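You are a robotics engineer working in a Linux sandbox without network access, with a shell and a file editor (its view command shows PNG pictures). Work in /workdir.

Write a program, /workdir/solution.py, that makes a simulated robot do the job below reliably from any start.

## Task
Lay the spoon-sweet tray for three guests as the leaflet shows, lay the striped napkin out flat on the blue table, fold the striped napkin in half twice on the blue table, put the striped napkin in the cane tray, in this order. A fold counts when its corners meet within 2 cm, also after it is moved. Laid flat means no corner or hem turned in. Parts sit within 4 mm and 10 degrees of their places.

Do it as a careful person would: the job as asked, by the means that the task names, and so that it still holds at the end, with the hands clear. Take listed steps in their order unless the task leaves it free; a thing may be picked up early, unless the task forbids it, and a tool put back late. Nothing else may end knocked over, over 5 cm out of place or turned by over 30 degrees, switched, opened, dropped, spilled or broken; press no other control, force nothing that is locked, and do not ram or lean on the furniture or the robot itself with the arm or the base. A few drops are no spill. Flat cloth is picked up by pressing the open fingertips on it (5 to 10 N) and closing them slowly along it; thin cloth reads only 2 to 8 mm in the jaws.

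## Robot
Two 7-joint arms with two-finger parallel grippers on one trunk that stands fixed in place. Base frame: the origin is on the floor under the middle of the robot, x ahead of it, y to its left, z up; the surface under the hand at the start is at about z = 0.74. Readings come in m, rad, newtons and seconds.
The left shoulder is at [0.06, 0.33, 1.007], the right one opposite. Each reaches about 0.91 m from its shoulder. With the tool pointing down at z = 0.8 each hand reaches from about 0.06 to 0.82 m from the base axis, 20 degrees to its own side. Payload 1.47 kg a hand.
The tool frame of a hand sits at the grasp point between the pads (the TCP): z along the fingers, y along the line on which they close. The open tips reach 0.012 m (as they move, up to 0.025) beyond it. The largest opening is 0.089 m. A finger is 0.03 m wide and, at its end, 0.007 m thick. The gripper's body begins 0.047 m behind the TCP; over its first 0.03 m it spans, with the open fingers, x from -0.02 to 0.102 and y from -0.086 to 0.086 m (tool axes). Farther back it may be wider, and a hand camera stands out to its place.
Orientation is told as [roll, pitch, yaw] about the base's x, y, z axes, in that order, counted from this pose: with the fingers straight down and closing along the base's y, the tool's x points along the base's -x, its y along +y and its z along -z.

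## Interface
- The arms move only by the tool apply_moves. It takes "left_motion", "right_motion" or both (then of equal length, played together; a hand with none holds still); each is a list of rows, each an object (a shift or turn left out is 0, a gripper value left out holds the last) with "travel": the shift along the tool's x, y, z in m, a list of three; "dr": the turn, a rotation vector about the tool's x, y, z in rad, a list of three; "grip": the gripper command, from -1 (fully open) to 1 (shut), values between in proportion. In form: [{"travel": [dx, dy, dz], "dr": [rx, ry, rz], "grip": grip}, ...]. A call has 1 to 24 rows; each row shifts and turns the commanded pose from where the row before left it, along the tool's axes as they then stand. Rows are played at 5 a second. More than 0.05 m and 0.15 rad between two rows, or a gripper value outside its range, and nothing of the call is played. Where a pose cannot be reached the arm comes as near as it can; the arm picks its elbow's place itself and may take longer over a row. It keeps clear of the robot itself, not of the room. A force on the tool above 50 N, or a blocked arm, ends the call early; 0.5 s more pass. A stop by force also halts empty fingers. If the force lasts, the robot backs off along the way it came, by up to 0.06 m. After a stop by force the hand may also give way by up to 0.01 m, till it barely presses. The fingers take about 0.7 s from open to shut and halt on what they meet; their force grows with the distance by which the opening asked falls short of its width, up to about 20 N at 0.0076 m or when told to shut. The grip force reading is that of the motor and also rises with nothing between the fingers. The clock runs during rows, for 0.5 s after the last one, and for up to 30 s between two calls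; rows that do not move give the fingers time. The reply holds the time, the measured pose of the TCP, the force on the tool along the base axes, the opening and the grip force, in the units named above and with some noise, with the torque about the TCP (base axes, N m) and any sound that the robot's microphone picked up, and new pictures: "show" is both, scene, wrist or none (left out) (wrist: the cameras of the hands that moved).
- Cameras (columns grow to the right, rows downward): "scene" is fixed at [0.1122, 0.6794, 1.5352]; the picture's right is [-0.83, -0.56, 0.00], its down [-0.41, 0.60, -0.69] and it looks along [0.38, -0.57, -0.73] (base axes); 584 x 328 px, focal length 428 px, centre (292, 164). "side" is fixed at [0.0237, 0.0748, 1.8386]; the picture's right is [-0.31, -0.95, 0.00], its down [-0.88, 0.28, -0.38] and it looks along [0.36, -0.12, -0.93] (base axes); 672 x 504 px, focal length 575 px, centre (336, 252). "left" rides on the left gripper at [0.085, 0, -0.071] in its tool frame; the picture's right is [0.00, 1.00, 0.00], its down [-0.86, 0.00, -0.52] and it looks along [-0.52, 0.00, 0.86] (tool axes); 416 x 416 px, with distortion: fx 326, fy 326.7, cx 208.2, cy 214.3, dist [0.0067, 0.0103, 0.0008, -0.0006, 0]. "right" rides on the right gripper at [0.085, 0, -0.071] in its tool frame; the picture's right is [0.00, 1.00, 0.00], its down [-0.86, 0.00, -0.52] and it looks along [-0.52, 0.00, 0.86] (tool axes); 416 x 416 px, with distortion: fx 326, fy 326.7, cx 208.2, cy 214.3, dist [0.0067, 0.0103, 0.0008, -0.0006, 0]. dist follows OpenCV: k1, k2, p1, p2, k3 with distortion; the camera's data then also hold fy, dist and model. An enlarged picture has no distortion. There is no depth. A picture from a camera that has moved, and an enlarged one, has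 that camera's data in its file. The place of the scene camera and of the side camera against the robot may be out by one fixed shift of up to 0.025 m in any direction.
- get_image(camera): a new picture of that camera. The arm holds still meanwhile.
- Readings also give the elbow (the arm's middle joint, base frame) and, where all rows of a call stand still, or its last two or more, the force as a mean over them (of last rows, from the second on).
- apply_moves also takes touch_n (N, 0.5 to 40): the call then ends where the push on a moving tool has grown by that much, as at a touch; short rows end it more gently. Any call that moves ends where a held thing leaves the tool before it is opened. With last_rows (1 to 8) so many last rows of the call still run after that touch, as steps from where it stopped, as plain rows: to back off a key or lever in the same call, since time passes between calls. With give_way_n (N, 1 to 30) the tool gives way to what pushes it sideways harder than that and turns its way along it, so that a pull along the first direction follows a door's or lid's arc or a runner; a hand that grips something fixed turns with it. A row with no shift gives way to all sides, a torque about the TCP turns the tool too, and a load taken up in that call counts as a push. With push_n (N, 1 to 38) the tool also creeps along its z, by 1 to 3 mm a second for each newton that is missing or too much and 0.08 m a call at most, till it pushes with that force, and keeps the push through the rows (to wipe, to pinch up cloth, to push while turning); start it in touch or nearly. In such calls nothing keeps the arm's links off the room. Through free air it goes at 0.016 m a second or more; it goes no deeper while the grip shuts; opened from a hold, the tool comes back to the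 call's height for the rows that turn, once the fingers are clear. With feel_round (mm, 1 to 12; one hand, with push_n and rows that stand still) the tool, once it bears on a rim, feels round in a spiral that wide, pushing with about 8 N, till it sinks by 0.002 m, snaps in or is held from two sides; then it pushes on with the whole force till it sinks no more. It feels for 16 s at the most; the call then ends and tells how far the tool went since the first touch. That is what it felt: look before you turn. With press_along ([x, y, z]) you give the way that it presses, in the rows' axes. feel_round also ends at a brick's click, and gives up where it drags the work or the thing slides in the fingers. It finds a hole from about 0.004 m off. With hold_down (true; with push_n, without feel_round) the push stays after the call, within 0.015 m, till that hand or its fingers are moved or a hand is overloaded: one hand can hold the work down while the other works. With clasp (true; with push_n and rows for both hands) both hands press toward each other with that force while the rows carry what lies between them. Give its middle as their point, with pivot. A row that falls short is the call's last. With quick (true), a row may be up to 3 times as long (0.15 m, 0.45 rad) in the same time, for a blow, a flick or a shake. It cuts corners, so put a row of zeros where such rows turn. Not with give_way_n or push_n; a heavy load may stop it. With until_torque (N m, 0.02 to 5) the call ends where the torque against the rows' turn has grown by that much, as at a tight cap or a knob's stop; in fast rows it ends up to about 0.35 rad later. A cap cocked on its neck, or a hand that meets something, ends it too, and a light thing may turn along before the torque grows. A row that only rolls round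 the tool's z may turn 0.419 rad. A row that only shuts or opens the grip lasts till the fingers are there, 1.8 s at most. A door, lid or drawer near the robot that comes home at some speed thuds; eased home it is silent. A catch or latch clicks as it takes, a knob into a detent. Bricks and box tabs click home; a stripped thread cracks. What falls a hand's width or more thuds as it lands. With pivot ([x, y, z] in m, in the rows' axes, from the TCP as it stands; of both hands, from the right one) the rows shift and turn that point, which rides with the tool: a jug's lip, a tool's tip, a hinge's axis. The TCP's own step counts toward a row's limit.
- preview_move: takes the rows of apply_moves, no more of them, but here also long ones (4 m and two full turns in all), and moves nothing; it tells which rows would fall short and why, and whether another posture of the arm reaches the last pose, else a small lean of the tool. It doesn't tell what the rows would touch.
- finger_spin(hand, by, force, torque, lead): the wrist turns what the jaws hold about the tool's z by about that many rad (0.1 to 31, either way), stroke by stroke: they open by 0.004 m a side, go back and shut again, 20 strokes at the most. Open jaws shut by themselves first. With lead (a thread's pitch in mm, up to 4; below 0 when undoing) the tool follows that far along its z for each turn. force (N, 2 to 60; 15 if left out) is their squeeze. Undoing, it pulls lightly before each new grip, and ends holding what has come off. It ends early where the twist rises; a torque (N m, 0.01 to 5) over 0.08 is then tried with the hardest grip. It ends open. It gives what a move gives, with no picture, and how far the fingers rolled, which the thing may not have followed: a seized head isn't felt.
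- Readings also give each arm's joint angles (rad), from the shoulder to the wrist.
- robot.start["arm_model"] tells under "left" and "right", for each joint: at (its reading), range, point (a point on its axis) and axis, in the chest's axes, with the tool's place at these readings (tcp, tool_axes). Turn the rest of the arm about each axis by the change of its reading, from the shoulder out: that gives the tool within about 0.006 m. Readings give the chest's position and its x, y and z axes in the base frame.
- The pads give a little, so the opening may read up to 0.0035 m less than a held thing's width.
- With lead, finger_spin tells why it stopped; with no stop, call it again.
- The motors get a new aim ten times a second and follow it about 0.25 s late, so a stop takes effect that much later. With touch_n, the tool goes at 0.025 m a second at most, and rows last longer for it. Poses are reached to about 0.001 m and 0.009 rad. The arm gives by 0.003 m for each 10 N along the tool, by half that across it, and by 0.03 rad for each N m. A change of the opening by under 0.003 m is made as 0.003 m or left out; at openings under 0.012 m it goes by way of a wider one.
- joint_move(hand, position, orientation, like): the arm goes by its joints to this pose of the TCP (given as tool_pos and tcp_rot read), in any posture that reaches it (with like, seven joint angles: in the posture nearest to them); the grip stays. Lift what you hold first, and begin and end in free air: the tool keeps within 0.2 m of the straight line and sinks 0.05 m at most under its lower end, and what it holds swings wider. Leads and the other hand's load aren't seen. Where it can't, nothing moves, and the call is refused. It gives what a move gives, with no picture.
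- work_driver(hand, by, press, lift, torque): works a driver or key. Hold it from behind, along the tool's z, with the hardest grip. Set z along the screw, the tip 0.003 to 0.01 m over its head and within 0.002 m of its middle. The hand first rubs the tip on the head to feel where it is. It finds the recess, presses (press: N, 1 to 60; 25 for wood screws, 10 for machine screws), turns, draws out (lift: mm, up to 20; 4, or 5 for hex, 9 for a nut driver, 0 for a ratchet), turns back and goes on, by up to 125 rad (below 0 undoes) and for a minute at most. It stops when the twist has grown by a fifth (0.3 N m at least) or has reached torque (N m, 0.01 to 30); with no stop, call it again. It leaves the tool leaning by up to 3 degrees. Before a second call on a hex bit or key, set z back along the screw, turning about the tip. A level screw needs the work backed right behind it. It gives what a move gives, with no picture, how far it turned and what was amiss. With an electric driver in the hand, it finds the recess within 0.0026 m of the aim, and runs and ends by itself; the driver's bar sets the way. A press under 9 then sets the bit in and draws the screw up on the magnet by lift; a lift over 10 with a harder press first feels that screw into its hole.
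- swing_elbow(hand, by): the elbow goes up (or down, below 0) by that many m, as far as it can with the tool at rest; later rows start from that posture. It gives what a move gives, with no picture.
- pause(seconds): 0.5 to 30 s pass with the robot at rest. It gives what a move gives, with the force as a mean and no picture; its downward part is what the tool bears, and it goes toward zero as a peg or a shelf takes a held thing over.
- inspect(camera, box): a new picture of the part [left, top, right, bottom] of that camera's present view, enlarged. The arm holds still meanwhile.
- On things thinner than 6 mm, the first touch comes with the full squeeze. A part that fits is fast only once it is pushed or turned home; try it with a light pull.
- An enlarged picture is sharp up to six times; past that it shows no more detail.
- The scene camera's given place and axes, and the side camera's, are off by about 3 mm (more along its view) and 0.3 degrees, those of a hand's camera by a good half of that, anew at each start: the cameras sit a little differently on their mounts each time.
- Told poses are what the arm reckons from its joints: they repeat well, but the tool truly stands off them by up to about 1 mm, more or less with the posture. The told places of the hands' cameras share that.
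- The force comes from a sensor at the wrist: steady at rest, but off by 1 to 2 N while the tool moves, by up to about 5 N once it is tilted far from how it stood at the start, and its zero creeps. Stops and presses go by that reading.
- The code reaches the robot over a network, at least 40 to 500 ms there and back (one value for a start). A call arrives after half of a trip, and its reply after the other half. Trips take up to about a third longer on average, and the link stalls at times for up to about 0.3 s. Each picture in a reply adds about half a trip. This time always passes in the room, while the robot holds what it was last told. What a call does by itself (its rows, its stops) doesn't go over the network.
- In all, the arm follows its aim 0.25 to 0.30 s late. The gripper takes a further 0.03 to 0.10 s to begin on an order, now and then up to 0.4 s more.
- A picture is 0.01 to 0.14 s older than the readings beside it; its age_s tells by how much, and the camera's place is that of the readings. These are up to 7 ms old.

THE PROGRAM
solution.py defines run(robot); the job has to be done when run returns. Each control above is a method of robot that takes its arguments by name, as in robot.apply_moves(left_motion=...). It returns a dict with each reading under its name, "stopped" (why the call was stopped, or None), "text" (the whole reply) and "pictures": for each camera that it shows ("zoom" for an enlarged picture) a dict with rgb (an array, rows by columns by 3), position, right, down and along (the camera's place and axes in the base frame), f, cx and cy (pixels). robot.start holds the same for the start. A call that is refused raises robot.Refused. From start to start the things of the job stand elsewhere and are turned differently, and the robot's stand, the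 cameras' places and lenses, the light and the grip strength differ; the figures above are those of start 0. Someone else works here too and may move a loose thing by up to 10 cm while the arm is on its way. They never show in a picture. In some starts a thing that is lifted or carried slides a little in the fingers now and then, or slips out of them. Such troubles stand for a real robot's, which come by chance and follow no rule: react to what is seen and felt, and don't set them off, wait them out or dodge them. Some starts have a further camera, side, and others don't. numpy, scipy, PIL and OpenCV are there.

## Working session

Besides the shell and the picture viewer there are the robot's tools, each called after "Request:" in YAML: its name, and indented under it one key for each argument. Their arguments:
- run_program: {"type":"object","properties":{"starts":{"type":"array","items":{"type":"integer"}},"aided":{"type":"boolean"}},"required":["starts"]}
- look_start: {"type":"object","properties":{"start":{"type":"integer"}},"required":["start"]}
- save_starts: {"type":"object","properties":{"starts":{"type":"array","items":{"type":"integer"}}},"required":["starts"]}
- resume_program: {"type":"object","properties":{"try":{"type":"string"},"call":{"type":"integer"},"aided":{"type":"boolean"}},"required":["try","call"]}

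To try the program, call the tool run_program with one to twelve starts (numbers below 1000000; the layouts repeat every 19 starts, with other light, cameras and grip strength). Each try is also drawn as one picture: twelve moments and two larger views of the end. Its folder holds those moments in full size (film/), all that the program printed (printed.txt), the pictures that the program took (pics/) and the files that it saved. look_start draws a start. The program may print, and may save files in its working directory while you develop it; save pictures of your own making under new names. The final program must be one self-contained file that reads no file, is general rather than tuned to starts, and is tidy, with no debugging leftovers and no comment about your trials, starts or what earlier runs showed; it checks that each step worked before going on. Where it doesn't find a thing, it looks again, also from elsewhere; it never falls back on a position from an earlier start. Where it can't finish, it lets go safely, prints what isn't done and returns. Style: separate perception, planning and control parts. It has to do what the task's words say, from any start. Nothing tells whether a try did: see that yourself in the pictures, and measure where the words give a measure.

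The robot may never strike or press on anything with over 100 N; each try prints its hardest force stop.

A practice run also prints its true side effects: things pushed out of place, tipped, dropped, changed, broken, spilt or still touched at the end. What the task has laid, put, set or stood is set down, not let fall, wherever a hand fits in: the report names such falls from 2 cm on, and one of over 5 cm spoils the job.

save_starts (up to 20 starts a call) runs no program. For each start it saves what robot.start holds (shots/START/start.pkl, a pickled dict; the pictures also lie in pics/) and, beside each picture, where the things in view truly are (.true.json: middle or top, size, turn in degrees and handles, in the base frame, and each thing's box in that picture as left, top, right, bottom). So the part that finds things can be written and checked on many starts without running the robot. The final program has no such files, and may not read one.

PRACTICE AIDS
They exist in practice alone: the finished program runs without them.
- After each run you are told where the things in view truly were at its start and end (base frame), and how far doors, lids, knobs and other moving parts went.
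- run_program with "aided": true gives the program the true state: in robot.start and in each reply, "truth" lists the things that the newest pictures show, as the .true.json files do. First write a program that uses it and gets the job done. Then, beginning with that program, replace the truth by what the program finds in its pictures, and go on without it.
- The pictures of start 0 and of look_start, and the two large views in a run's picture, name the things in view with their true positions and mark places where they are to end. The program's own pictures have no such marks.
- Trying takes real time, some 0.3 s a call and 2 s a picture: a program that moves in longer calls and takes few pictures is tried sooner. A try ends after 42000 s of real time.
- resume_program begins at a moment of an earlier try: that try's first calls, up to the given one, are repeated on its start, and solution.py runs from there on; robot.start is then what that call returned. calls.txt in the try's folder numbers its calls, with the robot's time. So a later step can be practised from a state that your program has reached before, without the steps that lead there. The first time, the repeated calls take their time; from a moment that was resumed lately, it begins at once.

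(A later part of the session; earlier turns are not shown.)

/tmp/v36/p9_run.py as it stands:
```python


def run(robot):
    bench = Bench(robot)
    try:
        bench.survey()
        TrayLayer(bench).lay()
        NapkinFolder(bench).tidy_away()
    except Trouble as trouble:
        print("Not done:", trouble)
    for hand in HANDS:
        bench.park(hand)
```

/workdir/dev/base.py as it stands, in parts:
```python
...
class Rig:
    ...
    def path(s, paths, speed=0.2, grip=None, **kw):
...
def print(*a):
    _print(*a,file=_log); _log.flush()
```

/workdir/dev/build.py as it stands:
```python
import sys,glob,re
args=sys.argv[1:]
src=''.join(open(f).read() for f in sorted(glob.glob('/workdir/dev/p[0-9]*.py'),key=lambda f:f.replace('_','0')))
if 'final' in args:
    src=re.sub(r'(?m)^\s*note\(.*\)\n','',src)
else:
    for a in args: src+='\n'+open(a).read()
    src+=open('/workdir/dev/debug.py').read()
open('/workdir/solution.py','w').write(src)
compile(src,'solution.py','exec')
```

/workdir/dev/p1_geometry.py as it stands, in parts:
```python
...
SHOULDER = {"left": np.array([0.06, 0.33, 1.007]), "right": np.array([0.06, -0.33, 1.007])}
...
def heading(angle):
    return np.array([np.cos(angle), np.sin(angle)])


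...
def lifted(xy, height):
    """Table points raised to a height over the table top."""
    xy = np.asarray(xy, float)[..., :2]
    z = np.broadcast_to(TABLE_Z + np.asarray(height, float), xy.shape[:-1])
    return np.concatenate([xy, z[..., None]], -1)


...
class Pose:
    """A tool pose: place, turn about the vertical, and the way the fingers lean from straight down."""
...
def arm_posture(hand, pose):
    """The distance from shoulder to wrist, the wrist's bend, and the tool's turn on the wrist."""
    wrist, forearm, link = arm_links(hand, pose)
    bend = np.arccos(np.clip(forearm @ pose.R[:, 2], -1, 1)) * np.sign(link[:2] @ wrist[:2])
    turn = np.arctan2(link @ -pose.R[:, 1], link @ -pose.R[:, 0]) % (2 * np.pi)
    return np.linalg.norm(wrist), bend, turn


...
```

```bash
cd /workdir/dev; mkdir -p old/v43; cp p*.py x*.py build.py old/v43/; cat p1_geometry.py p3_planning.py
```

```text
"""Lays the spoon-sweet tray, then spreads, folds and stows the striped napkin."""
import copy
import itertools
from dataclasses import dataclass, field, replace

import cv2
import numpy as np
from scipy import ndimage, optimize
from scipy.spatial.transform import Rotation

# ======================================================================================
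# Geometry
# ======================================================================================

TABLE_Z = 0.74
HANDS = ("left", "right")
SIDE = {"left": 1, "right": -1}
SHOULDER = {"left": np.array([0.06, 0.33, 1.007]), "right": np.array([0.06, -0.33, 1.007])}
STAND_FRONT, STAND_END = 0.162, -0.465
TOOL_DOWN = np.diag([-1.0, 1.0, -1.0])
CAMERA_AT = np.array([0.085, 0.0, -0.071])
CAMERA_PITCH = 0.543
MAX_OPENING = 0.0887
UP = np.array([0.0, 0.0, 1.0])


class Trouble(Exception):
    """A step that cannot be completed."""


def wrap(angle, period=2 * np.pi):
    return (angle + period / 2) % period - period / 2


def unit(v):
    v = np.asarray(v, float)
    return v / max(np.linalg.norm(v), 1e-12)


def heading(angle):
    return np.array([np.cos(angle), np.sin(angle)])


def bearing(v):
    return float(np.arctan2(v[1], v[0]))


def turn2(angle):
    c, s = np.cos(angle), np.sin(angle)
    return np.array([[c, -s], [s, c]])


def dist(a, b):
    return float(np.linalg.norm(np.asarray(a, float) - np.asarray(b, float)))


def patch(xs, ys):
    return np.array(list(itertools.product(np.atleast_1d(xs), np.atleast_1d(ys))))


def lifted(xy, height):
    """Table points raised to a height over the table top."""
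    xy = np.asarray(xy, float)[..., :2]
    z = np.broadcast_to(TABLE_Z + np.asarray(height, float), xy.shape[:-1])
    return np.concatenate([xy, z[..., None]], -1)


def rotation(vector):
    return cv2.Rodrigues(np.asarray(vector, float))[0]


class Pose:
    """A tool pose: place, turn about the vertical, and the way the fingers lean from straight down."""

    def __init__(self, p, yaw=0.0, lean=(0.0, 0.0)):
        self.p, self.yaw, self.lean = np.array(p, float), float(yaw), np.array(lean, float)
        self.R = rotation([self.lean[1], -self.lean[0], 0.0]) @ rotation([0.0, 0.0, self.yaw]) @ TOOL_DOWN

    @staticmethod
    def from_axes(p, R, near_yaw):
        z = R[:, 2]
        lean = unit(z[:2]) * np.arctan2(np.hypot(z[0], z[1]), -z[2])
        upright = rotation([lean[1], -lean[0], 0.0]).T @ R @ TOOL_DOWN
        return Pose(p, near_yaw + wrap(bearing(upright[:, 0]) - near_yaw), lean)

    @property
    def xy(self):
        return self.p[:2]

    @property
    def height(self):
        return self.p[2] - TABLE_Z

    def at(self, p):
        return Pose(p, self.yaw, self.lean)

    def moved(self, xy=(0.0, 0.0), up=0.0):
        return self.at(self.p + [xy[0], xy[1], up])

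    def at_height(self, height):
        return self.at(lifted(self.p, height))

    def mix(self, other, t):
        return Pose(self.p + (other.p - self.p) * t, self.yaw + (other.yaw - self.yaw) * t,
                    self.lean + (other.lean - self.lean) * t)


def arm_links(hand, pose):
    """With the elbow up: the wrist's place from the shoulder, and the ways of the forearm and of the link after it."""
    z = pose.R[:, 2]
    flange = pose.p - 0.247 * z - SHOULDER[hand]
    out = unit([flange[0], flange[1], 0.0])
    link = unit(out - (out @ z) * z)
    for _ in range(4):
        wrist = flange - 0.076 * link
        span = np.linalg.norm(wrist)
        ahead = wrist / span
        upward = unit(UP - ahead[2] * ahead)
        dip = np.arccos(np.clip((0.3512 ** 2 + span ** 2 - 0.2977 ** 2) / (2 * 0.3512 * span), -1, 1)) + 0.2225
        forearm = np.cos(dip) * ahead - np.sin(dip) * upward
        link = unit(forearm - (forearm @ z) * z)
    return wrist, forearm, link


def arm_posture(hand, pose):
    """The distance from shoulder to wrist, the wrist's bend, and the tool's turn on the wrist."""
    wrist, forearm, link = arm_links(hand, pose)
    bend = np.arccos(np.clip(forearm @ pose.R[:, 2], -1, 1)) * np.sign(link[:2] @ wrist[:2])
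    turn = np.arctan2(link @ -pose.R[:, 1], link @ -pose.R[:, 0]) % (2 * np.pi)
    return np.linalg.norm(wrist), bend, turn


def arms_apart(poses):
    """The room between the two arms, from the shoulders to the hands' cameras."""
    points, radii = [], np.array([0.115, 0.1, 0.09] + [0.055] * 7 + [0.05, 0.045, 0.025])
    for hand in HANDS:
        pose, (wrist, forearm, _) = poses[hand], arm_links(hand, poses[hand])
        points.append(np.vstack([SHOULDER[hand] + np.outer((0.0, 0.33, 0.66), wrist - 0.28 * forearm),
                                 SHOULDER[hand] + wrist - np.outer((0.28, 0.21, 0.14, 0.07, 0.0), forearm),
                                 pose.p - np.outer((0.247, 0.18, 0.12, 0.07), pose.R[:, 2]), pose.p + pose.R @ CAMERA_AT]))
    return (np.linalg.norm(points[0][:, None] - points[1], axis=-1) - radii[:, None] - radii).min()


def reach_margin(hand, pose):
    """Positive where the arm takes the pose with room to spare; roughly in metres."""
    span, bend, turn = arm_posture(hand, pose)
    return min(0.638 - span, span - 0.165, 0.1 * (bend - 0.2), 0.1 * (np.pi - 0.2 - abs(turn - np.pi)))


def wound(hand, pose):
    """The same pose, with its yaw counted on the branch that the wrist's last joint can follow."""
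    ahead = bearing(pose.p - 0.2 * pose.R[:, 2] - SHOULDER[hand])
    near = ahead + arm_posture(hand, pose)[2]
    return Pose(pose.p, near + wrap(pose.yaw - near), pose.lean)


def viewing_pose(target, distance, yaw, slant, row=0.0):
    """The tool pose whose camera sees a point from that distance, `slant` off the vertical toward `yaw`,
    `row` rad above the picture's middle."""
    pose = Pose([0, 0, 0], yaw, heading(yaw) * (slant + row - CAMERA_PITCH))
    sight = np.append(heading(yaw) * np.sin(slant), -np.cos(slant))
    return pose.at(np.asarray(target, float) - distance * sight - pose.R @ CAMERA_AT)


def tip_length(opening):
    """How far the fingertips reach beyond the TCP."""
    return float(np.interp(opening, [0.0, 0.02, 0.04, 0.05, 0.062, 0.075, MAX_OPENING],
                           [0.0248, 0.025, 0.024, 0.0228, 0.0208, 0.0175, 0.012]))


# ======================================================================================
# Planning
# ======================================================================================

PARKED = {"left": Pose([0.25, 0.62, 1.10], 4.1), "right": Pose([0.25, -0.62, 1.10], 2.2)}
EASY_REACH = {"left": np.array([0.46, 0.25]), "right": np.array([0.46, -0.25])}
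SURVEY_SPOTS = {"left": [(0.38, 0.32), (0.38, 0.08), (0.62, 0.08), (0.84, 0.14), (0.62, 0.32), (0.62, 0.55), (0.38, 0.55)],
                "right": [(0.38, -0.45), (0.62, -0.45), (0.62, -0.18), (0.38, -0.18)]}
TILTS = (0.0, -0.2, 0.2, -0.4, 0.4, -0.55)
TILT_COST = 5.0


@dataclass
class Grip:
    """How a kind is held: its width, the room left on each side before and after, and how high the fingertips are."""
    width: float
    room_before: float
    room_after: float
    tips_at: float

    def opening(self, room):
        return self.width + 2 * room

    def holds(self, opening):
        return abs(opening - self.width + 0.0015) < 0.004


GRIPS = {"jar": Grip(0.049, 0.008, 0.004, 0.032), "glass": Grip(0.0475, 0.008, 0.004, 0.047),
         "dish": Grip(0.058, 0.007, 0.003, 0.018), "fork": Grip(0.0105, 0.01, 0.007, 0.072),
         "fallen jar": Grip(0.049, 0.012, 0.006, 0.009), "fallen glass": Grip(0.045, 0.016, 0.006, 0.009)}
RIGHTING_LEANS = (0.95, -0.6)


def hand_points(opening):
    """Points on the outside of fingers, gripper, camera and wrist, in the tool's frame."""
    tip = tip_length(opening)
    points = [(x, side * min(opening / 2 + out, 0.086), tip - back) for side in (-1, 1) for x in (-0.015, 0, 0.015)
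              for out, back in ((0, 0), (0.007, 0), (0.013, 0.01), (0.013, 0.025), (0.014, 0.04),
                                (0.022, 0.052), (0.034, 0.064), (0.048, 0.078))]
    points += [(x, y, -0.047) for x in (-0.022, 0, 0.022) for y in np.linspace(-0.05, 0.05, 5)]
    points += [(x, y, z) for x, z in ((-0.046, -0.07), (0.068, -0.06), (0.09, -0.052), (0.103, -0.075))
               for y in (-0.018, 0, 0.018)]
    points += [(*(0.055 * heading(angle)), z) for angle in np.arange(8) * np.pi / 4 for z in (-0.11, -0.17, -0.24)]
    return np.array(points)


def clearance(poses, body, solids):
    """For each pose, the least distance from points that ride with the tool to the solids."""
    points = np.array([pose.p + body @ pose.R.T for pose in poses])
    least = np.full(len(poses), 1.0)
    for solid in solids:
        if solid.gap(np.array([pose.xy for pose in poses])).min() > 0.2:
            continue
        gap, over = solid.gap(points), points[..., 2] - TABLE_Z - solid.lift - solid.kind.height
        apart = np.hypot(np.maximum(gap, 0), np.maximum(over, 0)) + np.minimum(np.maximum(gap, over), 0)
        least = np.minimum(least, apart.min(1))
    return least


def apart_from(solids, thing):
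    """The solids without the thing itself, what it stands on, and the forks in its row."""
    return [solid for solid in solids if solid.gap(thing.xy) > (0.05 if solid.kind is thing.kind is FORK else 0)]


def room_alone(hand, pose):
    """The margin of a pose that one hand takes while the other is parked."""
    margin = reach_margin(hand, pose)
    return min(margin, arms_apart({**PARKED, hand: pose}) - 0.036) if margin > 0 and SIDE[hand] * pose.p[1] < 0 else margin


def grasp_pose(thing, yaw, tilt):
    grip = GRIPS[thing.kind.name]
    rise = (tip_length(grip.width) if abs(tilt) < 0.3 or grip.tips_at < 0.02 else 0.018) * np.cos(tilt)
    rise += 0.015 * abs(np.sin(tilt)) * (grip.tips_at < 0.02)
    return Pose(lifted(thing.xy, thing.lift + grip.tips_at + rise), yaw, heading(yaw) * tilt)


def best_grasp(hand, thing, tilt, room, solids):
    """The cheapest way to have the open jaws around a thing, and its cost."""
    yaws = thing.yaw + np.arange(0, 2 * np.pi, np.pi if thing.kind.period else np.pi / 36)
    poses = [grasp_pose(thing, yaw, tilt) for yaw in yaws]
    reach = np.array([min(room_alone(hand, pose), room_alone(hand, pose.moved(up=0.11))) for pose in poses])
    clear = clearance(poses, hand_points(GRIPS[thing.kind.name].opening(room)), apart_from(solids, thing))
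    twist = np.array([abs(arm_posture(hand, pose)[2] - np.pi) for pose in poses])
    in_row = [solid.xy - thing.xy for solid in solids if solid.kind is thing.kind is FORK and dist(solid.xy, thing.xy) < 0.06]
    hidden = np.array([any(offset @ heading(yaw) < -0.01 for offset in in_row) for yaw in yaws])
    cost = (2e4 * np.maximum(0.015 - clear, 0) ** 2 + 50 * (clear < 0.001) + 40 * np.maximum(0.03 - reach, 0)
            + 1000 * (reach < 0) + 0.1 * twist + TILT_COST * abs(tilt) + 2 * hidden)
    return poses[cost.argmin()], cost.min()


@dataclass
class Transfer:
    hand: str
    tilt: float
    pick: Pose
    place: Pose
    cost: float


def plan_transfer(part, goal, solids, hands=HANDS):
    """Chooses the hand, its tilt, and how it stands at a part and at the part's goal."""
    grip, plans = GRIPS[part.kind.name], []
    for tilt in TILTS:
        if plans and min(plan.cost for plan in plans) < 2 * TILT_COST * abs(tilt):
            continue
        for hand in hands:
            pick, pick_cost = best_grasp(hand, part, tilt, grip.room_before, solids)
            place, place_cost = best_grasp(hand, goal, tilt, grip.room_after, apart_from(solids, part))
            plans.append(Transfer(hand, tilt, pick, place, pick_cost + place_cost + 0.3 * (hand == "right")))
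    return min(plans, key=lambda plan: plan.cost)


def plan_route(hand, start, goal, body, solids, margin=0.02):
    """Poses that lead up, across and down, no higher than the things in between ask for."""
    goal = wound(hand, goal)
    count = int(max(dist(start.xy, goal.xy) / 0.02, abs(goal.yaw - start.yaw) / 0.2)) + 2
    line = [start.mix(goal, t) for t in np.linspace(0, 1, count)]
    nearest = min(0.26, *(dist(pose.xy, SHOULDER[hand][:2]) for pose in (start, goal)))
    for i, pose in enumerate(line):
        out = pose.xy - SHOULDER[hand][:2]
        line[i] = pose.moved(unit(out) * max(nearest - np.linalg.norm(out), 0))
    height = min(start.height, goal.height)
    while height < 0.36 and clearance([pose.at_height(height) for pose in line], body, solids).min() < margin:
        height += 0.01
    first, last = max(start.height, height), max(goal.height, height)
    across = [line[i].at_height(first + (last - first) * i / (count - 1)) for i in (*range(0, count - 1, 6), count - 1)]
    return across + [goal]


def bare_spot(near, radius, scene):
    """The nearest place on the table with nothing within a radius."""
    spots = near + patch(*[np.arange(-0.4, 0.4, 0.01)] * 2)
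    room = np.min([-scene.table.gap(spots), np.linalg.norm(spots - scene.napkin, axis=1) - 0.14,
                   *(solid.gap(spots) for solid in scene.solids())], 0)
    return spots[(np.linalg.norm(spots - near, axis=1) + 100 * np.maximum(radius - room, 0)).argmin()]


def righting_poses(part, way, top_ahead):
    """The pose that grips a fallen part near its top, and the one that holds it upright from there.
    The part lies along a way that leads away from the shoulder, so the camera stays clear of the table."""
    first, last = RIGHTING_LEANS[::-1] if top_ahead else RIGHTING_LEANS
    xy = part.xy + heading(way) * (part.kind.half[0] - 0.02) * (1 if top_ahead else -1)
    return (Pose(lifted(xy, 0.032), way + np.pi, first * heading(way)),
            Pose(lifted(xy, 2 * part.kind.half[0] - 0.02), way + np.pi, last * heading(way)))


def righting_place(part, scene):
    """The hand that can best stand a fallen part up, and how the part has to lie for that."""
    solids, body, options = [solid for solid in scene.solids() if solid is not part], hand_points(0.07), []
    for hand, angle, radius, swing in itertools.product(HANDS, np.arange(-1.0, 1.2, 0.08), np.arange(0.34, 0.6, 0.03), (0.0, -0.5, 0.5)):
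        place = Thing(part.kind, SHOULDER[hand][:2] + radius * heading(angle), angle + swing)
        room = min(-scene.table.gap(place.xy) - 0.07, dist(place.xy, scene.napkin) - 0.17, *(solid.gap(place.xy) - 0.05 for solid in solids))
        if room > -0.01:
            poses = [*righting_poses(place, place.yaw, True), *righting_poses(place, place.yaw, False)]
            room = min(room, *(room_alone(hand, pose) for pose in poses), clearance(poses, body, solids).min())
        options.append((min(room, 0.02) - 0.02 * dist(place.xy, part.xy) - 0.004 * abs(swing), hand, place))
    return max(options, key=lambda option: option[0])[1:]


def survey_pose(hand, spot, slant):
    out = spot - SHOULDER[hand][:2]
    return viewing_pose(lifted(spot, 0), 0.47, bearing(out) + np.pi, slant - 2 * max(np.linalg.norm(out) - 0.62, 0), 0.08)


def calibration_poses(hand, tray, solids):
    """Upright poses over the tray, at two heights and turned both ways."""
    out = tray.xy - SHOULDER[hand][:2]
    for radius, low in itertools.product(np.arange(np.clip(np.linalg.norm(out), 0.31, 0.68), 0.3, -0.01), (0.11, 0.15, 0.19)):
        spot = SHOULDER[hand][:2] + unit(out) * radius
        poses = [Pose(lifted(spot, low + rise), bearing(out) + turn * np.pi)
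                 for turn, rise in ((0.5, 0.13), (0.5, 0.0), (1.0, 0.0), (1.5, 0.0), (1.5, 0.13))]
        if (min(reach_margin(hand, pose) for pose in poses) > 0.01
                and clearance(poses, hand_points(MAX_OPENING), solids).min() > 0.015):
            break
    return poses
```

```bash
cd /workdir/dev; cat p4_control.py p5_tray.py p9_run.py
```

```text
# ======================================================================================
# Control
# ======================================================================================

ROW_TIME = 0.2
ROWS_PER_CALL = 24
ROW_TURN = 0.14
STILL = {"travel": [0.0, 0.0, 0.0]}
HOVER = 0.095


def grip_command(opening):
    return float(np.clip(1 - 2 * opening / MAX_OPENING, -1, 1))


def row_between(a, b):
    return {"travel": (a.R.T @ (b.p - a.p)).tolist(), "dr": Rotation.from_matrix(a.R.T @ b.R).as_rotvec().tolist()}


class Arms:
    """Moves the hands along straight stretches and keeps the newest readings."""

    def __init__(self, robot):
        self.robot = robot
        self.readings = robot.start

    def pose(self, hand):
        p = np.array(self.readings[hand + "_tool_pos"])
        R = Rotation.from_euler("xyz", self.readings[hand + "_tcp_rot"]).as_matrix() @ TOOL_DOWN
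        last_joint = self.readings[hand + "_joint angles"][6] * (1 if hand == "left" else -1)
        return Pose.from_axes(p, R, bearing(p - 0.2 * R[:, 2] - SHOULDER[hand]) + np.pi + last_joint)

    def opening(self, hand):
        return self.readings[hand + "_width"]

    def squeeze(self, hand):
        return self.readings[hand + "_grip_force"]

    def force(self, hand):
        return np.array(self.readings[hand + "_ft_force"])

    def play(self, rows, **options):
        """Plays rows and tells how the call ended: done, touch, lost, short or blocked."""
        self.readings = self.robot.apply_moves(**{hand + "_motion": r for hand, r in rows.items()}, **options)
        stopped = self.readings["stopped"]
        if stopped:
            return "touch" if "as was asked" in stopped else "lost" if "held" in stopped else "blocked"
        return "short" if "out of reach" in self.readings["text"] else "done"

    def rows(self, ways, speed, opening=None):
        """Rows of equal number that take each hand through its poses."""
        tracks = {hand: [self.pose(hand)] for hand in ways}
        for goals in zip(*ways.values()):
            goals = {hand: wound(hand, goal) for hand, goal in zip(ways, goals)}
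            steps = 1
            for hand, b in goals.items():
                a = tracks[hand][-1]
                steps = max(steps, dist(a.p, b.p) / (speed * ROW_TIME),
                            (abs(b.yaw - a.yaw) + dist(a.lean, b.lean)) / ROW_TURN)
            steps = int(np.ceil(steps))
            for hand, b in goals.items():
                a = tracks[hand][-1]
                tracks[hand] += [a.mix(b, (i + 1) / steps) for i in range(steps)]
        grip = {} if opening is None else {"grip": grip_command(opening)}
        return {hand: [dict(row_between(a, b), **grip) for a, b in zip(track, track[1:])] for hand, track in tracks.items()}

    def follow(self, ways, speed=0.22, opening=None, **options):
        rows = self.rows(ways, speed, opening)
        count = len(next(iter(rows.values())))
        for first in range(0, count, ROWS_PER_CALL):
            outcome = self.play({hand: r[first:first + ROWS_PER_CALL] for hand, r in rows.items()}, **options)
            if outcome != "done":
                return outcome
        return "done"

    def go(self, hand, *poses, **options):
        return self.follow({hand: poses}, **options)

    def settle(self, hand, pose, point=(0.0, 0.0, 0.0), tolerance=0.0004):
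        """Takes out what the joints' friction leaves of a move, judged at a point that rides with the tool."""
        for _ in range(4):
            now = self.pose(hand)
            off = pose.p + pose.R @ point - now.p - now.R @ point
            if np.linalg.norm(off * [1, 1, 0.3]) < tolerance:
                break
            self.go(hand, now.at(now.p + off))

    def set_opening(self, hands, opening, rows=2, **options):
        """Opens or shuts the jaws evenly over a number of rows."""
        ramps = {hand: np.linspace(grip_command(self.opening(hand)), grip_command(opening), rows + 1)[1:]
                 for hand in hands}
        return self.play({hand: [{"grip": float(g)} for g in ramp] for hand, ramp in ramps.items()}, **options)

    def rest(self, seconds=0.5):
        self.readings = self.robot.pause(seconds=seconds)

    def raise_elbow(self, hand):
        """Swings the elbow back over the line from shoulder to hand if it has drifted aside."""
        pose = self.pose(hand)
        ahead = unit((pose.p - 0.247 * pose.R[:, 2] - SHOULDER[hand])[:2])
        elbow = np.array(self.readings[hand + "_elbow"]) - SHOULDER[hand]
        if abs(ahead[0] * elbow[1] - ahead[1] * elbow[0]) > 0.06:
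            try:
                self.readings = self.robot.swing_elbow(hand=hand, by=0.15)
            except self.robot.Refused:
                pass

    def unwind(self, hand):
        """Where the shoulder has wound up, brings it back with the hand staying where it is, high in free air."""
        joints, pose = list(self.readings[hand + "_joint angles"]), self.pose(hand)
        if abs(joints[2]) > 0.6:
            joints[:3] = -SIDE[hand] * bearing(arm_links(hand, pose)[0]), 0.0, 0.0
            joints[4] = 0.0
            try:
                self.readings = self.robot.joint_move(hand=hand, position=self.readings[hand + "_tool_pos"],
                                                      orientation=self.readings[hand + "_tcp_rot"], like=joints)
            except self.robot.Refused:
                pass
            note('UNWIND', hand, self.readings[hand + "_joint angles"])

    def picture(self, hand):
        return self.robot.get_image(camera=hand)["pictures"][hand]


class Setback(Exception):
    """An attempt that failed in a way that another one may mend."""


def persist(complaint, step, *arguments, attempts=6):
    """Repeats a step after each setback, and gives up with the complaint in the end."""
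    for _ in range(attempts):
        try:
            return step(*arguments)
        except Setback as setback:
            note('SETBACK', setback)
            reason = setback
    raise Trouble(f"{complaint}: {reason}")


class Bench:
    """The arms, their cameras and the scene: looking, and getting about."""

    def __init__(self, robot):
        self.arms, self.scene = Arms(robot), Scene()
        self.mounts = {hand: np.zeros(6) for hand in HANDS}
        self.tints = {hand: TABLE_TINT for hand in HANDS}
        self.calibrated = set()

    def look(self, hand):
        arms = self.arms
        view = View(arms.picture(hand), hand, arms.pose(hand), arms.opening(hand), self.mounts[hand], self.tints[hand])
        self.tints[hand] = view.tint
        return view

    def travel(self, hand, goal, opening=None, load=np.zeros((0, 3))):
        """Takes a hand, with the points of its load, over whatever stands in between."""
        arms = self.arms
        body = np.vstack([hand_points(arms.opening(hand) if opening is None else opening), load])
        for attempt in range(3):
            if attempt:
                arms.raise_elbow(hand)
                arms.go(hand, arms.pose(hand).moved(0.02 * unit(EASY_REACH[hand] - arms.pose(hand).xy), 0.005), speed=0.06)
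            route = plan_route(hand, arms.pose(hand), goal, body, self.scene.solids())
            if opening is not None and route[0].height > arms.pose(hand).height + 0.005:
                arms.go(hand, route[0])
            if arms.go(hand, *route, opening=opening) != "short" or dist(arms.pose(hand).p, goal.p) < 0.01:
                break

    def park(self, hand):
        if dist(self.arms.pose(hand).p, PARKED[hand].p) > 0.02:
            self.travel(hand, PARKED[hand])
        self.arms.unwind(hand)

    def take_turn(self, hand):
        """Clears the table for one hand."""
        self.park(HANDS[hand == "left"])

    def survey(self):
        """Looks the whole table over with both hands, from other places again while something is missing."""
        arms = self.arms
        arms.follow({hand: [arms.pose(hand).at_height(0.36)] for hand in HANDS})
        arms.follow({hand: [survey_pose(hand, SURVEY_SPOTS[hand][0], 0.1)] for hand in HANDS}, opening=MAX_OPENING)
        for shift, slant in ((0.0, 0.1), (0.06, -0.1)):
            views = []
            for hand in HANDS:
                arms.raise_elbow(hand)
                for spot in SURVEY_SPOTS[hand]:
                    arms.go(hand, survey_pose(hand, np.add(spot, shift), slant))
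                    views.append(self.look(hand))
                arms.go(hand, PARKED[hand])
            if self.scene.survey(views, strays=shift > 0):
                break
        note('survey', [(t.kind.name, t.xy, round(t.yaw, 2), round(getattr(t, 'match', 0), 2)) for t in self.scene.standing()])

    def calibrate(self, hand, tray):
        """Finds how a hand's camera truly sits, from views of a tray with the tool turned on the spot."""
        if hand in self.calibrated:
            return
        views = []
        for pose in calibration_poses(hand, tray, self.scene.solids()):
            self.travel(hand, pose, MAX_OPENING)
            view, before = self.look(hand), tray.xy
            if self.scene.refresh(view, tray):
                views = (views if dist(before, tray.xy) < 0.009 else []) + [view.without(self.scene.upright())]
        if len(views) >= 3:
            mount = np.zeros(6)
            found = fit(views, tray, (0.008, 0.004, 0.002, 0.002), mount=mount)
            note('mount', hand, mount * 1000, found.score)
            if found.score > 0.7 and np.linalg.norm(mount[:3]) < 0.006:
                tray.xy, tray.yaw, self.mounts[hand] = found.xy, found.yaw, mount
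                self.calibrated.add(hand)

    def let_go(self, hand, opening):
        """Opens the jaws and draws them up off what they held."""
        arms = self.arms
        arms.set_opening([hand], opening, rows=4)
        arms.go(hand, arms.pose(hand).moved(up=0.04), speed=0.08)
        arms.go(hand, arms.pose(hand).moved(up=HOVER - 0.04))

    def stand_down(self):
        """Lowers whatever the hands still hold until it rests, lets go of it, and clears the table."""
        arms = self.arms
        for hand in HANDS:
            if arms.squeeze(hand) > 4 and arms.opening(hand) > 0.001:
                arms.go(hand, arms.pose(hand).at_height(0.03), speed=0.02, touch_n=4)
                self.let_go(hand, arms.opening(hand) + 0.015)
        for hand in HANDS:
            self.park(hand)


SPIRAL = sorted(patch(np.arange(-3, 4) * 0.0015, np.arange(-1, 2) * 0.0016), key=lambda step: np.hypot(step[0], 0.9 * step[1]))
PROBES = SPIRAL[:5] + SPIRAL[:9] + SPIRAL[:13]


@dataclass
class Hold:
    """A part in the jaws: where its foot and its outline are in the tool's frame."""
    part: Thing
    plan: Transfer
    grasp: Pose
    foot: np.ndarray
    outline: np.ndarray


class TrayLayer:
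    """Sets the jar, the glasses, the dishes and the forks into the serving tray."""

    def __init__(self, bench):
        self.bench, self.arms, self.scene = bench, bench.arms, bench.scene

    def lay(self):
        for _ in range(3):
            for seat in SEATS:
                if seat not in self.scene.seated:
                    persist(f"a {seat[0].name} is not in its pocket", self.seat_part, *seat, attempts=10)
            if self.all_seated():
                break
        else:
            raise Trouble("not all parts stay in their pockets")
        for slot in self.fork_order():
            persist("a fork is not in the rack", self.stand_fork, slot)

    def all_seated(self):
        """Looks down on the tray from two sides. A part that neither view shows in its pocket is searched for anew."""
        bench, scene = self.bench, self.scene
        hand = max(HANDS, key=lambda hand: (hand in bench.calibrated, -dist(scene.tray.xy, SHOULDER[hand][:2])))
        bench.take_turn(hand)
        doubted = list(scene.seated)
        for turn in (0.0, 0.9, -0.9):
            bench.travel(hand, overview_pose(hand, scene.tray.xy, 0.33, turn), MAX_OPENING)
            view = bench.look(hand)
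            scene.refresh(view, scene.tray)
            for seat in list(doubted):
                found = fit([view], scene.seat(*seat))
                note('CHECK', seat[0].name, (found.xy - scene.seat(*seat).xy) * 1000, found.score)
                if found.score > 0.65 and dist(found.xy, scene.seat(*seat).xy) < 0.005:
                    doubted.remove(seat)
            if not doubted:
                return True
        scene.seated = [seat for seat in scene.seated if seat not in doubted]
        bench.survey()
        return False

    def fork_order(self):
        """The rack's slots, beginning farthest from the camera, so that no fork hides the next slot."""
        scene = self.scene
        plan = plan_transfer(scene.block_fork(SLOTS[1]), scene.rack_fork(SLOTS[1]), scene.solids())
        return sorted(SLOTS, key=lambda slot: -scene.rack_fork(slot).xy @ heading(plan.place.yaw))

    def seat_part(self, kind, place):
        scene = self.scene
        for part in [part for part in scene.loose if part.kind in STOOD_UP]:
            self.stand_up(part)
        parts = [part for part in scene.loose if part.kind is kind]
        if not parts:
            self.bench.survey()
            raise Setback("it is not to be seen")
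        part = min(parts, key=lambda part: (part.lift == 0, dist(part.xy, scene.tray.xy)))
        hold = self.pick(part, lambda: part, lambda: scene.seat(kind, place))
        scene.loose.remove(part)
        self.put(hold, lambda: scene.seat(kind, place))
        self.bench.let_go(hold.plan.hand, GRIPS[kind.name].opening(GRIPS[kind.name].room_after))
        found = scene.seat(kind, place)
        seen = scene.refresh(self.bench.look(hold.plan.hand), found)
        note('SEATED', kind.name, (found.xy - scene.seat(kind, place).xy) * 1000, seen)
        if seen and (dist(found.xy, scene.seat(kind, place).xy) > 0.004 or kind is DISH and found.score < 0.65):
            scene.loose.append(found)
            raise Setback("it does not sit in it")
        scene.seated.append((kind, place))

    def stand_fork(self, slot):
        scene = self.scene
        if not scene.forks_in_block:
            raise Trouble("a fork is not in the rack: none is left in the block")
        source = min(scene.forks_in_block, key=lambda slot: (slot == SLOTS[1], scene.block_fork(slot).xy[0]))
        hold = self.pick(scene.block, lambda: scene.block_fork(source), lambda: scene.rack_fork(slot))
        scene.forks_in_block.remove(source)
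        self.put(hold, lambda: scene.rack_fork(slot))
        self.rock_fork(hold.plan.hand)
        scene.forks_in_rack.append(slot)
        note('RACKED', self.bench.look(hold.plan.hand).hand)

    def rock_fork(self, hand):
        pass

    def stand_up(self, part):
        """Lays a fallen part down where there is room round it, grips it aslant, and turns it onto its foot."""
        arms, bench, scene, grip = self.arms, self.bench, self.scene, GRIPS[part.kind.name]
        hand, place = righting_place(part, scene)
        note('RIGHT', hand, place.xy, place.yaw)
        for other in [other for other in scene.loose if other is not part and other.kind not in STOOD_UP]:
            if part.gap(other.corners()).min() < 0.03 and plan_transfer(part, place, scene.solids()).cost > 20:
                self.move(other, Thing(other.kind, bare_spot(other.xy, 0.08, scene)))
                hand, place = righting_place(part, scene)
        self.move(part, place)
        bench.take_turn(hand)
        astride, opening = grasp_pose(part, place.yaw + np.pi, 0.0), grip.opening(0.012)
        bench.travel(hand, astride.moved(up=HOVER), opening)
        arms.go(hand, astride.moved(up=0.04))
        if arms.go(hand, astride, touch_n=8) != "done":
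            arms.go(hand, astride.moved(up=HOVER))
            bench.survey()
            raise Setback("the fingers met something")
        top_ahead = self.widens_ahead(hand, place.yaw) if part.kind is FALLEN_GLASS else np.cos(part.yaw - place.yaw) > 0
        aslant, upright = righting_poses(part, place.yaw, top_ahead)
        arms.go(hand, aslant, speed=0.06, opening=opening)
        arms.set_opening([hand], 0.03, rows=6)
        note('ASLANT', top_ahead, arms.opening(hand))
        if arms.opening(hand) > 0.035:
            arms.go(hand, aslant.at_height(0.07), upright.moved(up=0.03), speed=0.06)
            arms.go(hand, upright.moved(up=-0.015), speed=0.01, touch_n=3)
        bench.let_go(hand, opening)
        scene.loose[scene.loose.index(part)] = Thing(STOOD_UP[part.kind], upright.xy)

    def widens_ahead(self, hand, way):
        """Feels at two places whether a glass between the fingers grows wider along a way, toward its mouth."""
        arms, pose, widths = self.arms, self.arms.pose(hand), []
        for along in (-0.011, 0.011):
            arms.go(hand, pose.moved(along * heading(way)), speed=0.06)
            arms.set_opening([hand], 0.03, rows=6)
            widths.append(arms.opening(hand))
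            arms.set_opening([hand], 0.058, rows=3)
        note('WIDTHS', np.array(widths) * 1000)
        return widths[1] > widths[0]

    def move(self, part, goal):
        """Takes a loose part to another place on the table."""
        hold = self.pick(part, lambda: part, lambda: goal)
        self.scene.loose.remove(part)
        pose = self.held_over(hold, goal, 0.0)
        self.set_down(hold, pose, 0.0)
        part.xy, part.yaw, part.lift = goal.xy, part.yaw + pose.yaw - hold.grasp.yaw, 0.0
        self.scene.loose.append(part)

    def hover_over(self, mark, part, goal):
        """Plans a part's transfer and brings the open hand over it, again if a close look shows things moved."""
        bench, scene = self.bench, self.scene
        grip = GRIPS[part().kind.name]
        for _ in range(4):
            plan = plan_transfer(part(), goal(), scene.solids())
            note('PLAN', part().kind.name, plan)
            planned = [thing.xy for thing in scene.standing()]
            bench.take_turn(plan.hand)
            bench.calibrate(plan.hand, scene.tray)
            bench.travel(plan.hand, plan.pick.moved(up=HOVER), grip.opening(grip.room_before))
            view = bench.look(plan.hand)
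            if not scene.refresh(view, mark):
                bench.survey()
                raise Setback("it is not where it was")
            for thing in scene.loose:
                if thing is not mark and dist(thing.xy, mark.xy) < 0.15 and view.sees(thing.corners()) > 0.8:
                    scene.refresh(view, thing)
            if max(dist(xy, thing.xy) for xy, thing in zip(planned, scene.standing())) < 0.012:
                return plan
        raise Setback("it is never found where it was last seen")

    def pick(self, mark, part, goal):
        """Grips a part, whose place follows from the `mark`; `part` and `goal` tell where they are now."""
        arms, plan = self.arms, self.hover_over(mark, part, goal)
        part, hand = part(), plan.hand
        grip = GRIPS[part.kind.name]
        yaw = plan.pick.yaw + (wrap(part.yaw - plan.pick.yaw, np.pi) if part.kind.period else 0)
        grasp = grasp_pose(part, yaw, plan.tilt)
        above = grasp.moved(up=part.kind.height - grip.tips_at + 0.006)
        arms.go(hand, above)
        arms.settle(hand, above, tolerance=0.001)
        if arms.go(hand, grasp, touch_n=8) != "done":
            arms.go(hand, grasp.moved(up=HOVER))
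            raise Setback("the fingers met something")
        arms.settle(hand, grasp)
        arms.set_opening([hand], max(grip.width - 0.009, 0), rows=5)
        if not grip.holds(arms.opening(hand)):
            self.bench.let_go(hand, grip.opening(grip.room_before))
            raise Setback("the jaws missed it")
        grasp = arms.pose(hand)
        return Hold(part, plan, grasp, (lifted(part.xy, part.lift) - grasp.p) @ grasp.R * [1, 0, 1],
                    (part.corners() - grasp.p) @ grasp.R)

    def in_hand(self, hold):
        """The held part as it stands now."""
        pose = self.arms.pose(hold.plan.hand)
        foot = pose.p + pose.R @ hold.foot
        return Thing(hold.part.kind, foot[:2], pose.yaw, foot[2] - TABLE_Z)

    def check_hold(self, hold):
        """Gives up a part that has left the jaws, and sets one back that has slid far in them."""
        hand = hold.plan.hand
        if not GRIPS[hold.part.kind.name].holds(self.arms.opening(hand)):
            self.arms.rest()
            if self.arms.squeeze(hand) > 4:
                self.put_back(hold)
            self.bench.survey()
            raise Setback("it slipped in the fingers")

    def held_over(self, hold, goal, height, offset=(0.0, 0.0)):
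        """The pose that holds a part's foot at a height over its goal, offset along the tool's level axes."""
        yaw = hold.plan.place.yaw + (wrap(goal.yaw - hold.plan.place.yaw, np.pi) if goal.kind.period else 0)
        pose = Pose([0, 0, 0], yaw, heading(yaw) * hold.plan.tilt)
        return pose.at(lifted(goal.xy + turn2(yaw) @ offset, height) - pose.R @ hold.foot)

    def sight_tines(self, hold):
        """Holds a fork over the bare table to see where its foot is, since it turns easily between the pads."""
        hand, pose = hold.plan.hand, self.arms.pose(hold.plan.hand)
        sight = pose.R @ (hold.foot - CAMERA_AT)
        to_table = pose.R @ hold.foot - 0.13 * sight / sight[2]
        spot = bare_spot(pose.xy + to_table[:2], 0.06, self.scene)
        for ahead in (0.0, 0.025, -0.025):
            self.bench.travel(hand, pose.at(lifted(spot + (ahead, 0.0), 0) - to_table), load=hold.outline)
            self.check_hold(hold)
            foot = fork_foot(self.bench.look(hand), hold.foot)
            if foot is not None:
                hold.foot = foot * (1, 0.4, 1)
                break
        note('TINES', hold.foot * 1000)

    def aim(self, hold, goal, rim):
        """Holds a part over its goal as a close look shows it; looks from higher up if the tray is not there."""
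        bench, scene, hand = self.bench, self.scene, hold.plan.hand
        if hold.part.kind is FORK:
            self.sight_tines(hold)
        for rise in (0.13, 0.2, None):
            bench.travel(hand, self.held_over(hold, goal(), rim + 0.06), load=hold.outline)
            self.check_hold(hold)
            landmark = scene.rack() if goal().kind is FORK else Thing(POCKET[goal().kind.name], goal().xy)
            if scene.align_tray(bench.look(hand), landmark, self.in_hand(hold)) or not rise:
                return
            bench.travel(hand, self.held_over(hold, goal(), rim + rise), load=hold.outline)
            scene.refresh(bench.look(hand), scene.tray, [self.in_hand(hold)], least_shift=0.008)

    def probe(self, hold, start, lowest):
        """Lowers a part from a pose until it touches. Gives its foot's height then, or None without a touch."""
        arms, hand = self.arms, hold.plan.hand
        touched = arms.go(hand, start, touch_n=5) != "done"
        if not touched:
            arms.settle(hand, start, hold.foot)
            down = lowest - self.in_hand(hold).lift
            touched = arms.go(hand, arms.pose(hand).moved(up=down), speed=0.007, touch_n=3) != "done"
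        return self.in_hand(hold).lift if touched else None

    def put(self, hold, goal):
        """Carries a part to its goal and lowers it, at places round about while it meets the rim.
        A part may have slid in the jaws, so a step between two touches tells the floor as well as its height does."""
        arms, hand = self.arms, hold.plan.hand
        rim, floor = RACK_TOP if hold.part.kind is FORK else CORK_TOP, goal().lift
        arms.go(hand, arms.pose(hand).moved(up=0.045), speed=0.08)
        self.check_hold(hold)
        offsets, touches, clear = list(PROBES), [], rim + 0.012
        for count in range(len(PROBES)):
            offset = offsets.pop(0)
            if not touches or not offset.any() and (hold.part.kind is FORK or count == 5):
                self.aim(hold, goal, rim)
            depth = self.probe(hold, self.held_over(hold, goal(), clear, offset), floor - 0.005)
            note('DOWN', hold.part.kind.name, count, offset * 1000, depth or 0.0)
            self.check_hold(hold)
            if depth is None or depth > rim + 0.018:
                arms.go(hand, arms.pose(hand).moved(up=0.03), speed=0.05)
                offsets, touches = list(PROBES), []
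                continue
            if depth < 0.4 * rim + 0.6 * floor or any((rim - floor) / 2 < other - depth < rim - floor + 0.003 for other, _ in touches):
                return
            if hold.part.kind is FORK and len(touches) > 1 and all(abs(other - depth) < 0.0015 for other, _ in touches[:2]):
                hold.foot[2], depth, touches = hold.foot[2] + depth - rim, rim, [(rim, offset)]
            lower = [spot for other, spot in touches if depth - other > (rim - floor) / 2]
            offsets = lower[:1] + offsets
            touches = [(depth, offset)] + ([] if lower else touches)
            clear = depth + 0.004 + (rim - floor) * (depth < floor + 0.018)
            arms.go(hand, arms.pose(hand).moved(up=clear - depth), speed=0.05)
        self.put_back(hold)
        self.bench.survey()
        raise Setback("it does not go in")

    def set_down(self, hold, pose, lift):
        """Lowers a part by touch onto ground of a height, from over a pose, and lets go of it."""
        hand, grip = hold.plan.hand, GRIPS[hold.part.kind.name]
        self.arms.go(hand, self.arms.pose(hand).moved(up=0.04), speed=0.08)
        self.bench.travel(hand, pose.moved(up=0.06), load=hold.outline + (0, 0, 0.04))
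        if self.arms.squeeze(hand) < 4:
            self.bench.survey()
            raise Setback("it slipped out of the fingers")
        self.probe(hold, pose.moved(up=0.03), lift - 0.005)
        self.bench.let_go(hand, grip.opening(grip.room_after))

    def put_back(self, hold):
        """Sets a part down where it was taken from."""
        part = hold.part
        self.set_down(hold, hold.grasp, part.lift)
        if part.kind is FORK:
            self.scene.forks_in_block.insert(0, min(SLOTS, key=lambda slot: dist(self.scene.block.outward(slot), part.xy)))


def run(robot):
    bench, steps = Bench(robot), ["the tray is not laid", "the napkin is not laid flat, folded and stowed"]
    try:
        bench.survey()
        TrayLayer(bench).lay()
        steps.pop(0)
        NapkinFolder(bench).tidy_away()
    except (Trouble, robot.Refused) as trouble:
        print(f"Not done: {', and '.join(steps)} ({trouble}).")
    finally:
        bench.stand_down()
```

```bash
cd /workdir/dev; cat xt.py; cat build.py; cat t6.py
```

```text
# tray testbed: topples the jar and one glass on purpose, twists forks in the jaws, logs the rocking
TOPPLE, TWIST = {"jar": 1, "glass": 2}, [0.26, -0.26, 0.0]
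_rng = np.random.default_rng(); _count = {}
def truth_of(robot, name): return [t for t in robot.truth or [] if t['name'] == name and 'centre' in t]
_put = TrayLayer.put
def _put2(self, hold, goal):
    k = hold.part.kind.name; _count[k] = _count.get(k, 0) + 1
    if TOPPLE.get(k) == _count[k]:
        arms, hand = self.arms, hold.plan.hand
        arms.go(hand, arms.pose(hand).moved(up=0.045), speed=0.08)
        spot = bare_spot(hold.part.xy, 0.075, self.scene)
        poses = [Pose(lifted(spot, 0.095), y, s * 0.75 * heading(y)) for y in _rng.uniform(0, 6.3, 12) for s in (-1, 1)]
        p = next((p for p in poses if room_alone(hand, p) > 0.01 and clearance([p], hand_points(0.07), self.scene.solids())[0] > 0.01), poses[0])
        self.bench.travel(hand, p.at_height(0.13), load=hold.outline); arms.go(hand, p.at_height(0.078))
        arms.set_opening([hand], 0.08, rows=3); arms.go(hand, arms.pose(hand).moved(up=0.1)); note('TOPPLED', k)
    return _put(self, hold, goal)
TrayLayer.put = _put2
_gp = grasp_pose
_pick = TrayLayer.pick
def _pick2(self, mark, part, goal):
    global grasp_pose
    def twisted(thing, yaw, tilt):
        import sys
        if thing.kind is FORK and sys._getframe(1).f_code.co_name == 'pick': yaw += TWIST[len(self.scene.forks_in_rack)]
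        return _gp(thing, yaw, tilt)
    grasp_pose = twisted
    try: return _pick(self, mark, part, goal)
    finally: grasp_pose = _gp
TrayLayer.pick = _pick2
def forks(self, tag):
    r = self.arms.robot; r.get_image(camera='scene'); tr = truth_of(r, 'serving tray')
    if not tr: return note('FORKS', tag, 'unseen')
    T = Thing(TRAY, np.array(tr[0]['centre'][:2]), np.radians(tr[0]['yaw']))
    note('FORKS', tag, T.xy, sorted(('x%.0f y%.1f yaw%.0f tilt%d' % (*(1000 * (T.inward(t['centre']) - RACK_AT)), wrap(t['yaw'] - tr[0]['yaw'], 180), t['tilt'])) for t in truth_of(r, 'sweet fork') if T.gap(t['centre']) < 0 and t['centre'][2] < 0.815))
def _rock(self, hand):
    arms = self.arms; pose = arms.pose(hand); across = unit(pose.R[:2, 1]); forks(self, 'held')
    arms.set_opening([hand], 0.0245, rows=4); forks(self, 'open')
    def step(d, speed):
        arms.play({hand: arms.rows({hand: [pose.moved(across * d)]}, speed)[hand] + [STILL] * 3})
        return (arms.pose(hand).xy - pose.xy) @ across, arms.force(hand)[:2] @ across
    out = [step(0.005, 0.02)]
    for d in np.arange(0.010, 0.0195, 0.001):
        out.append(step(d, 0.015))
        if abs(out[-1][1] - out[0][1]) > 2.0: break
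    note('ROCK w%.1f' % (1000 * arms.opening(hand)), 'y+ is tray %+.0f' % (across @ turn2(self.scene.tray.yaw)[:, 1]), 'slot %.1f' % (1000 * (self.scene.rack().xy - pose.xy) @ across), ' '.join('%.1f:%.1f' % (1000 * a, f - out[0][1]) for a, f in out)); forks(self, 'stop')
    a, f = step(out[-1][0] - 0.0245, 0.02); note('BACK %.1f:%.1f' % (1000 * a, f - out[0][1]))
    arms.go(hand, pose, speed=0.03); self.bench.let_go(hand, 0.0245); forks(self, 'done')
TrayLayer.rock_fork = _rock
def run(robot):
    B = Bench(robot); B.survey(); T = TrayLayer(B)
    try: T.lay(); note('TRAY DONE', robot.n)
    except Trouble as t: note('TROUBLE', t)
    B.stand_down(); forks(T, 'end')
import sys,glob,re
args=sys.argv[1:]
src=''.join(open(f).read() for f in sorted(glob.glob('/workdir/dev/p[0-9]*.py'),key=lambda f:f.replace('_','0')))
if 'final' in args:
    src=re.sub(r'(?m)^\s*note\(.*\)\n','',src)
else:
    for a in args: src+='\n'+open(a).read()
    src+=open('/workdir/dev/debug.py').read()
open('/workdir/solution.py','w').write(src)
compile(src,'solution.py','exec')
import sys,time; sys.path.insert(0,'/workdir/dev')
from t5 import *
Line.__repr__ = lambda s: 'Line(%.3f %.3f y%.2f s%.3f h%.3f)' % (*s.middle, s.yaw, s.span, s.height)
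class Sq(Cloth):
    def __init__(s,site,half):
        s.grid=Grid.around(site.xy,0.3,0.001); s.mask=(np.abs(site.inward(s.grid.xy))<half).all(-1); s.centre=site.xy; s.red=s.mask*0.0
        s.outline=s.grid.xy[s.mask&~ndimage.binary_erosion(s.mask)]; s.inside=(ndimage.distance_transform_edt(s.mask)-ndimage.distance_transform_edt(~s.mask))*0.001
L=pickle.load(open('/workdir/dev/layouts.pk','rb'))
def scene(n):
    S=Scene(); o=L[n]
    def th(k,kind): t=o[k]; return Thing(kind,np.array((t.get('centre') or t.get('top'))[:2]),np.radians(t['yaw']))
    S.table=th('blue table',Kind('table',np.array(o['blue table']['size'][:2])/2,0,0)); S.tray=th('serving tray',TRAY); S.basket=th('cane tray',BASKET); S.block=th('fork block',BLOCK)
    S.leaflet=th('leaflet',LEAFLET); S.leaflet.yaw=wrap(S.leaflet.yaw+(np.pi/2 if o['leaflet']['size'][0]>0.3 else 0),np.pi)
    S.seated=[(k,p) for k in (JAR,GLASS,DISH) for p in POCKETS[k.name]]; S.forks_in_block=[]; S.forks_in_rack=list(SLOTS); return S
```

```bash
cd /workdir/dev; cat > /tmp/a.py <<'E'
import sys; sys.path.insert(0,'/workdir/dev')
from t6 import *
for lean in (0.95,0.8,-0.6,-0.75):
  print('lean',lean)
  for swing in (0,0.5,1.0,1.57):
    row=[]
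    for r in (0.3,0.4,0.5,0.6,0.7,0.8):
        p=Pose(lifted(SHOULDER['left'][:2]+r*heading(0),0.032),swing+np.pi,lean*heading(swing))
        s,b,t=arm_posture('left',p); row.append('%.2f/%+.2f/%+.1f'%(s,b,t-np.pi))
    print('  swing',swing,row)
E
OMP_NUM_THREADS=1 python3 /tmp/a.py; grep -n "FALLEN\|STOOD_UP" p2_perception.py
```

```text
lean 0.95
  swing 0 ['0.15/-0.80/+3.1', '0.25/-0.71/+3.1', '0.34/-0.57/+3.1', '0.44/-0.40/+3.1', '0.54/-0.18/+3.1', '0.64/+0.24/+0.0']
  swing 0.5 ['0.17/-0.86/+3.0', '0.26/-0.77/+2.9', '0.35/-0.68/+2.8', '0.44/-0.57/+2.6', '0.53/+0.48/+2.3', '0.61/+0.44/+1.8']
  swing 1.0 ['0.24/+0.96/+2.9', '0.32/+0.93/+2.7', '0.40/+0.90/+2.6', '0.48/+0.89/+2.4', '0.57/+0.90/+2.1', '0.65/+1.06/+1.7']
  swing 1.57 ['0.32/+1.14/+2.8', '0.40/+1.18/+2.7', '0.49/+1.25/+2.5', '0.57/+1.35/+2.3', '0.66/+1.60/+2.0', '0.76/+1.58/+2.0']
lean 0.8
  swing 0 ['0.18/-0.51/+3.1', '0.28/-0.44/+3.1', '0.38/-0.32/+3.1', '0.48/-0.14/+3.1', '0.58/+0.10/+0.0', '0.68/+0.54/+0.0']
  swing 0.5 ['0.18/-0.61/+2.8', '0.28/-0.55/+2.7', '0.37/-0.47/+2.6', '0.46/-0.40/+2.3', '0.54/+0.37/+1.9', '0.61/+0.42/+1.4']
  swing 1.0 ['0.23/+0.80/+2.7', '0.31/+0.77/+2.6', '0.40/+0.75/+2.4', '0.48/+0.76/+2.2', '0.57/+0.82/+2.0', '0.65/+1.06/+1.5']
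  swing 1.57 ['0.30/+1.00/+2.7', '0.39/+1.04/+2.6', '0.47/+1.11/+2.5', '0.56/+1.22/+2.3', '0.65/+1.54/+1.9', '0.75/+1.52/+1.9']
lean -0.6
  swing 0 ['0.38/+1.14/+0.0', '0.48/+1.30/+0.0', '0.58/+1.53/+0.0', '0.68/+1.97/+0.0', '0.78/+1.96/+0.0', '0.88/+1.96/+0.0']
  swing 0.5 ['0.36/+1.10/+0.2', '0.46/+1.25/+0.2', '0.56/+1.45/+0.3', '0.66/+1.91/+0.4', '0.76/+1.91/+0.4', '0.86/+1.91/+0.4']
  swing 1.0 ['0.33/+0.99/+0.4', '0.43/+1.10/+0.5', '0.52/+1.25/+0.6', '0.62/+1.50/+0.7', '0.71/+1.75/+0.8', '0.81/+1.75/+0.8']
  swing 1.57 ['0.27/+0.81/+0.5', '0.36/+0.85/+0.7', '0.46/+0.93/+0.8', '0.55/+1.07/+1.0', '0.64/+1.35/+1.2', '0.74/+1.46/+1.3']
lean -0.75
  swing 0 ['0.41/+1.31/+0.0', '0.51/+1.50/+0.0', '0.61/+1.79/+0.0', '0.71/+2.09/+0.0', '0.81/+2.10/+0.0', '0.91/+2.10/+0.0']
  swing 0.5 ['0.40/+1.26/+0.2', '0.50/+1.43/+0.2', '0.60/+1.68/+0.3', '0.69/+2.03/+0.4', '0.79/+2.03/+0.4', '0.89/+2.03/+0.4']
  swing 1.0 ['0.36/+1.14/+0.3', '0.45/+1.26/+0.4', '0.55/+1.42/+0.5', '0.64/+1.73/+0.7', '0.74/+1.85/+0.8', '0.84/+1.84/+0.8']
  swing 1.57 ['0.29/+0.95/+0.4', '0.38/+0.99/+0.6', '0.47/+1.07/+0.7', '0.56/+1.18/+0.9', '0.65/+1.48/+1.2', '0.74/+1.51/+1.2']
185:FALLEN_GLASS = Kind("fallen glass", (0.0375, 0.022), 0.0, 0.044, least_match=0.125, period=np.pi)
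186:FALLEN_JAR = Kind("fallen jar", (0.034, 0.0245), 0.0, 0.049, (0.2, 3.0), 0.25, 2 * np.pi,
192:STOOD_UP = {FALLEN_JAR: JAR, FALLEN_GLASS: GLASS}
296:    best, found = FALLEN_GLASS.least_match, []
304:            best, found = score[cell], [Thing(FALLEN_GLASS, grid.xy[cell], yaw, CORK_TOP * (gap[cell] < 0), 0.8)]
445:        kinds = [seat[0] for seat in self.seated] + [STOOD_UP.get(part.kind, part.kind) for part in self.loose]
482:            found += find(views, FALLEN_JAR, area, self.table, taken=[Thing(NAPKIN, self.napkin)])
483:            found += find(views, FALLEN_JAR, tray, self.tray, lift=CORK_TOP)
491:        if thing.kind is FALLEN_GLASS:
```

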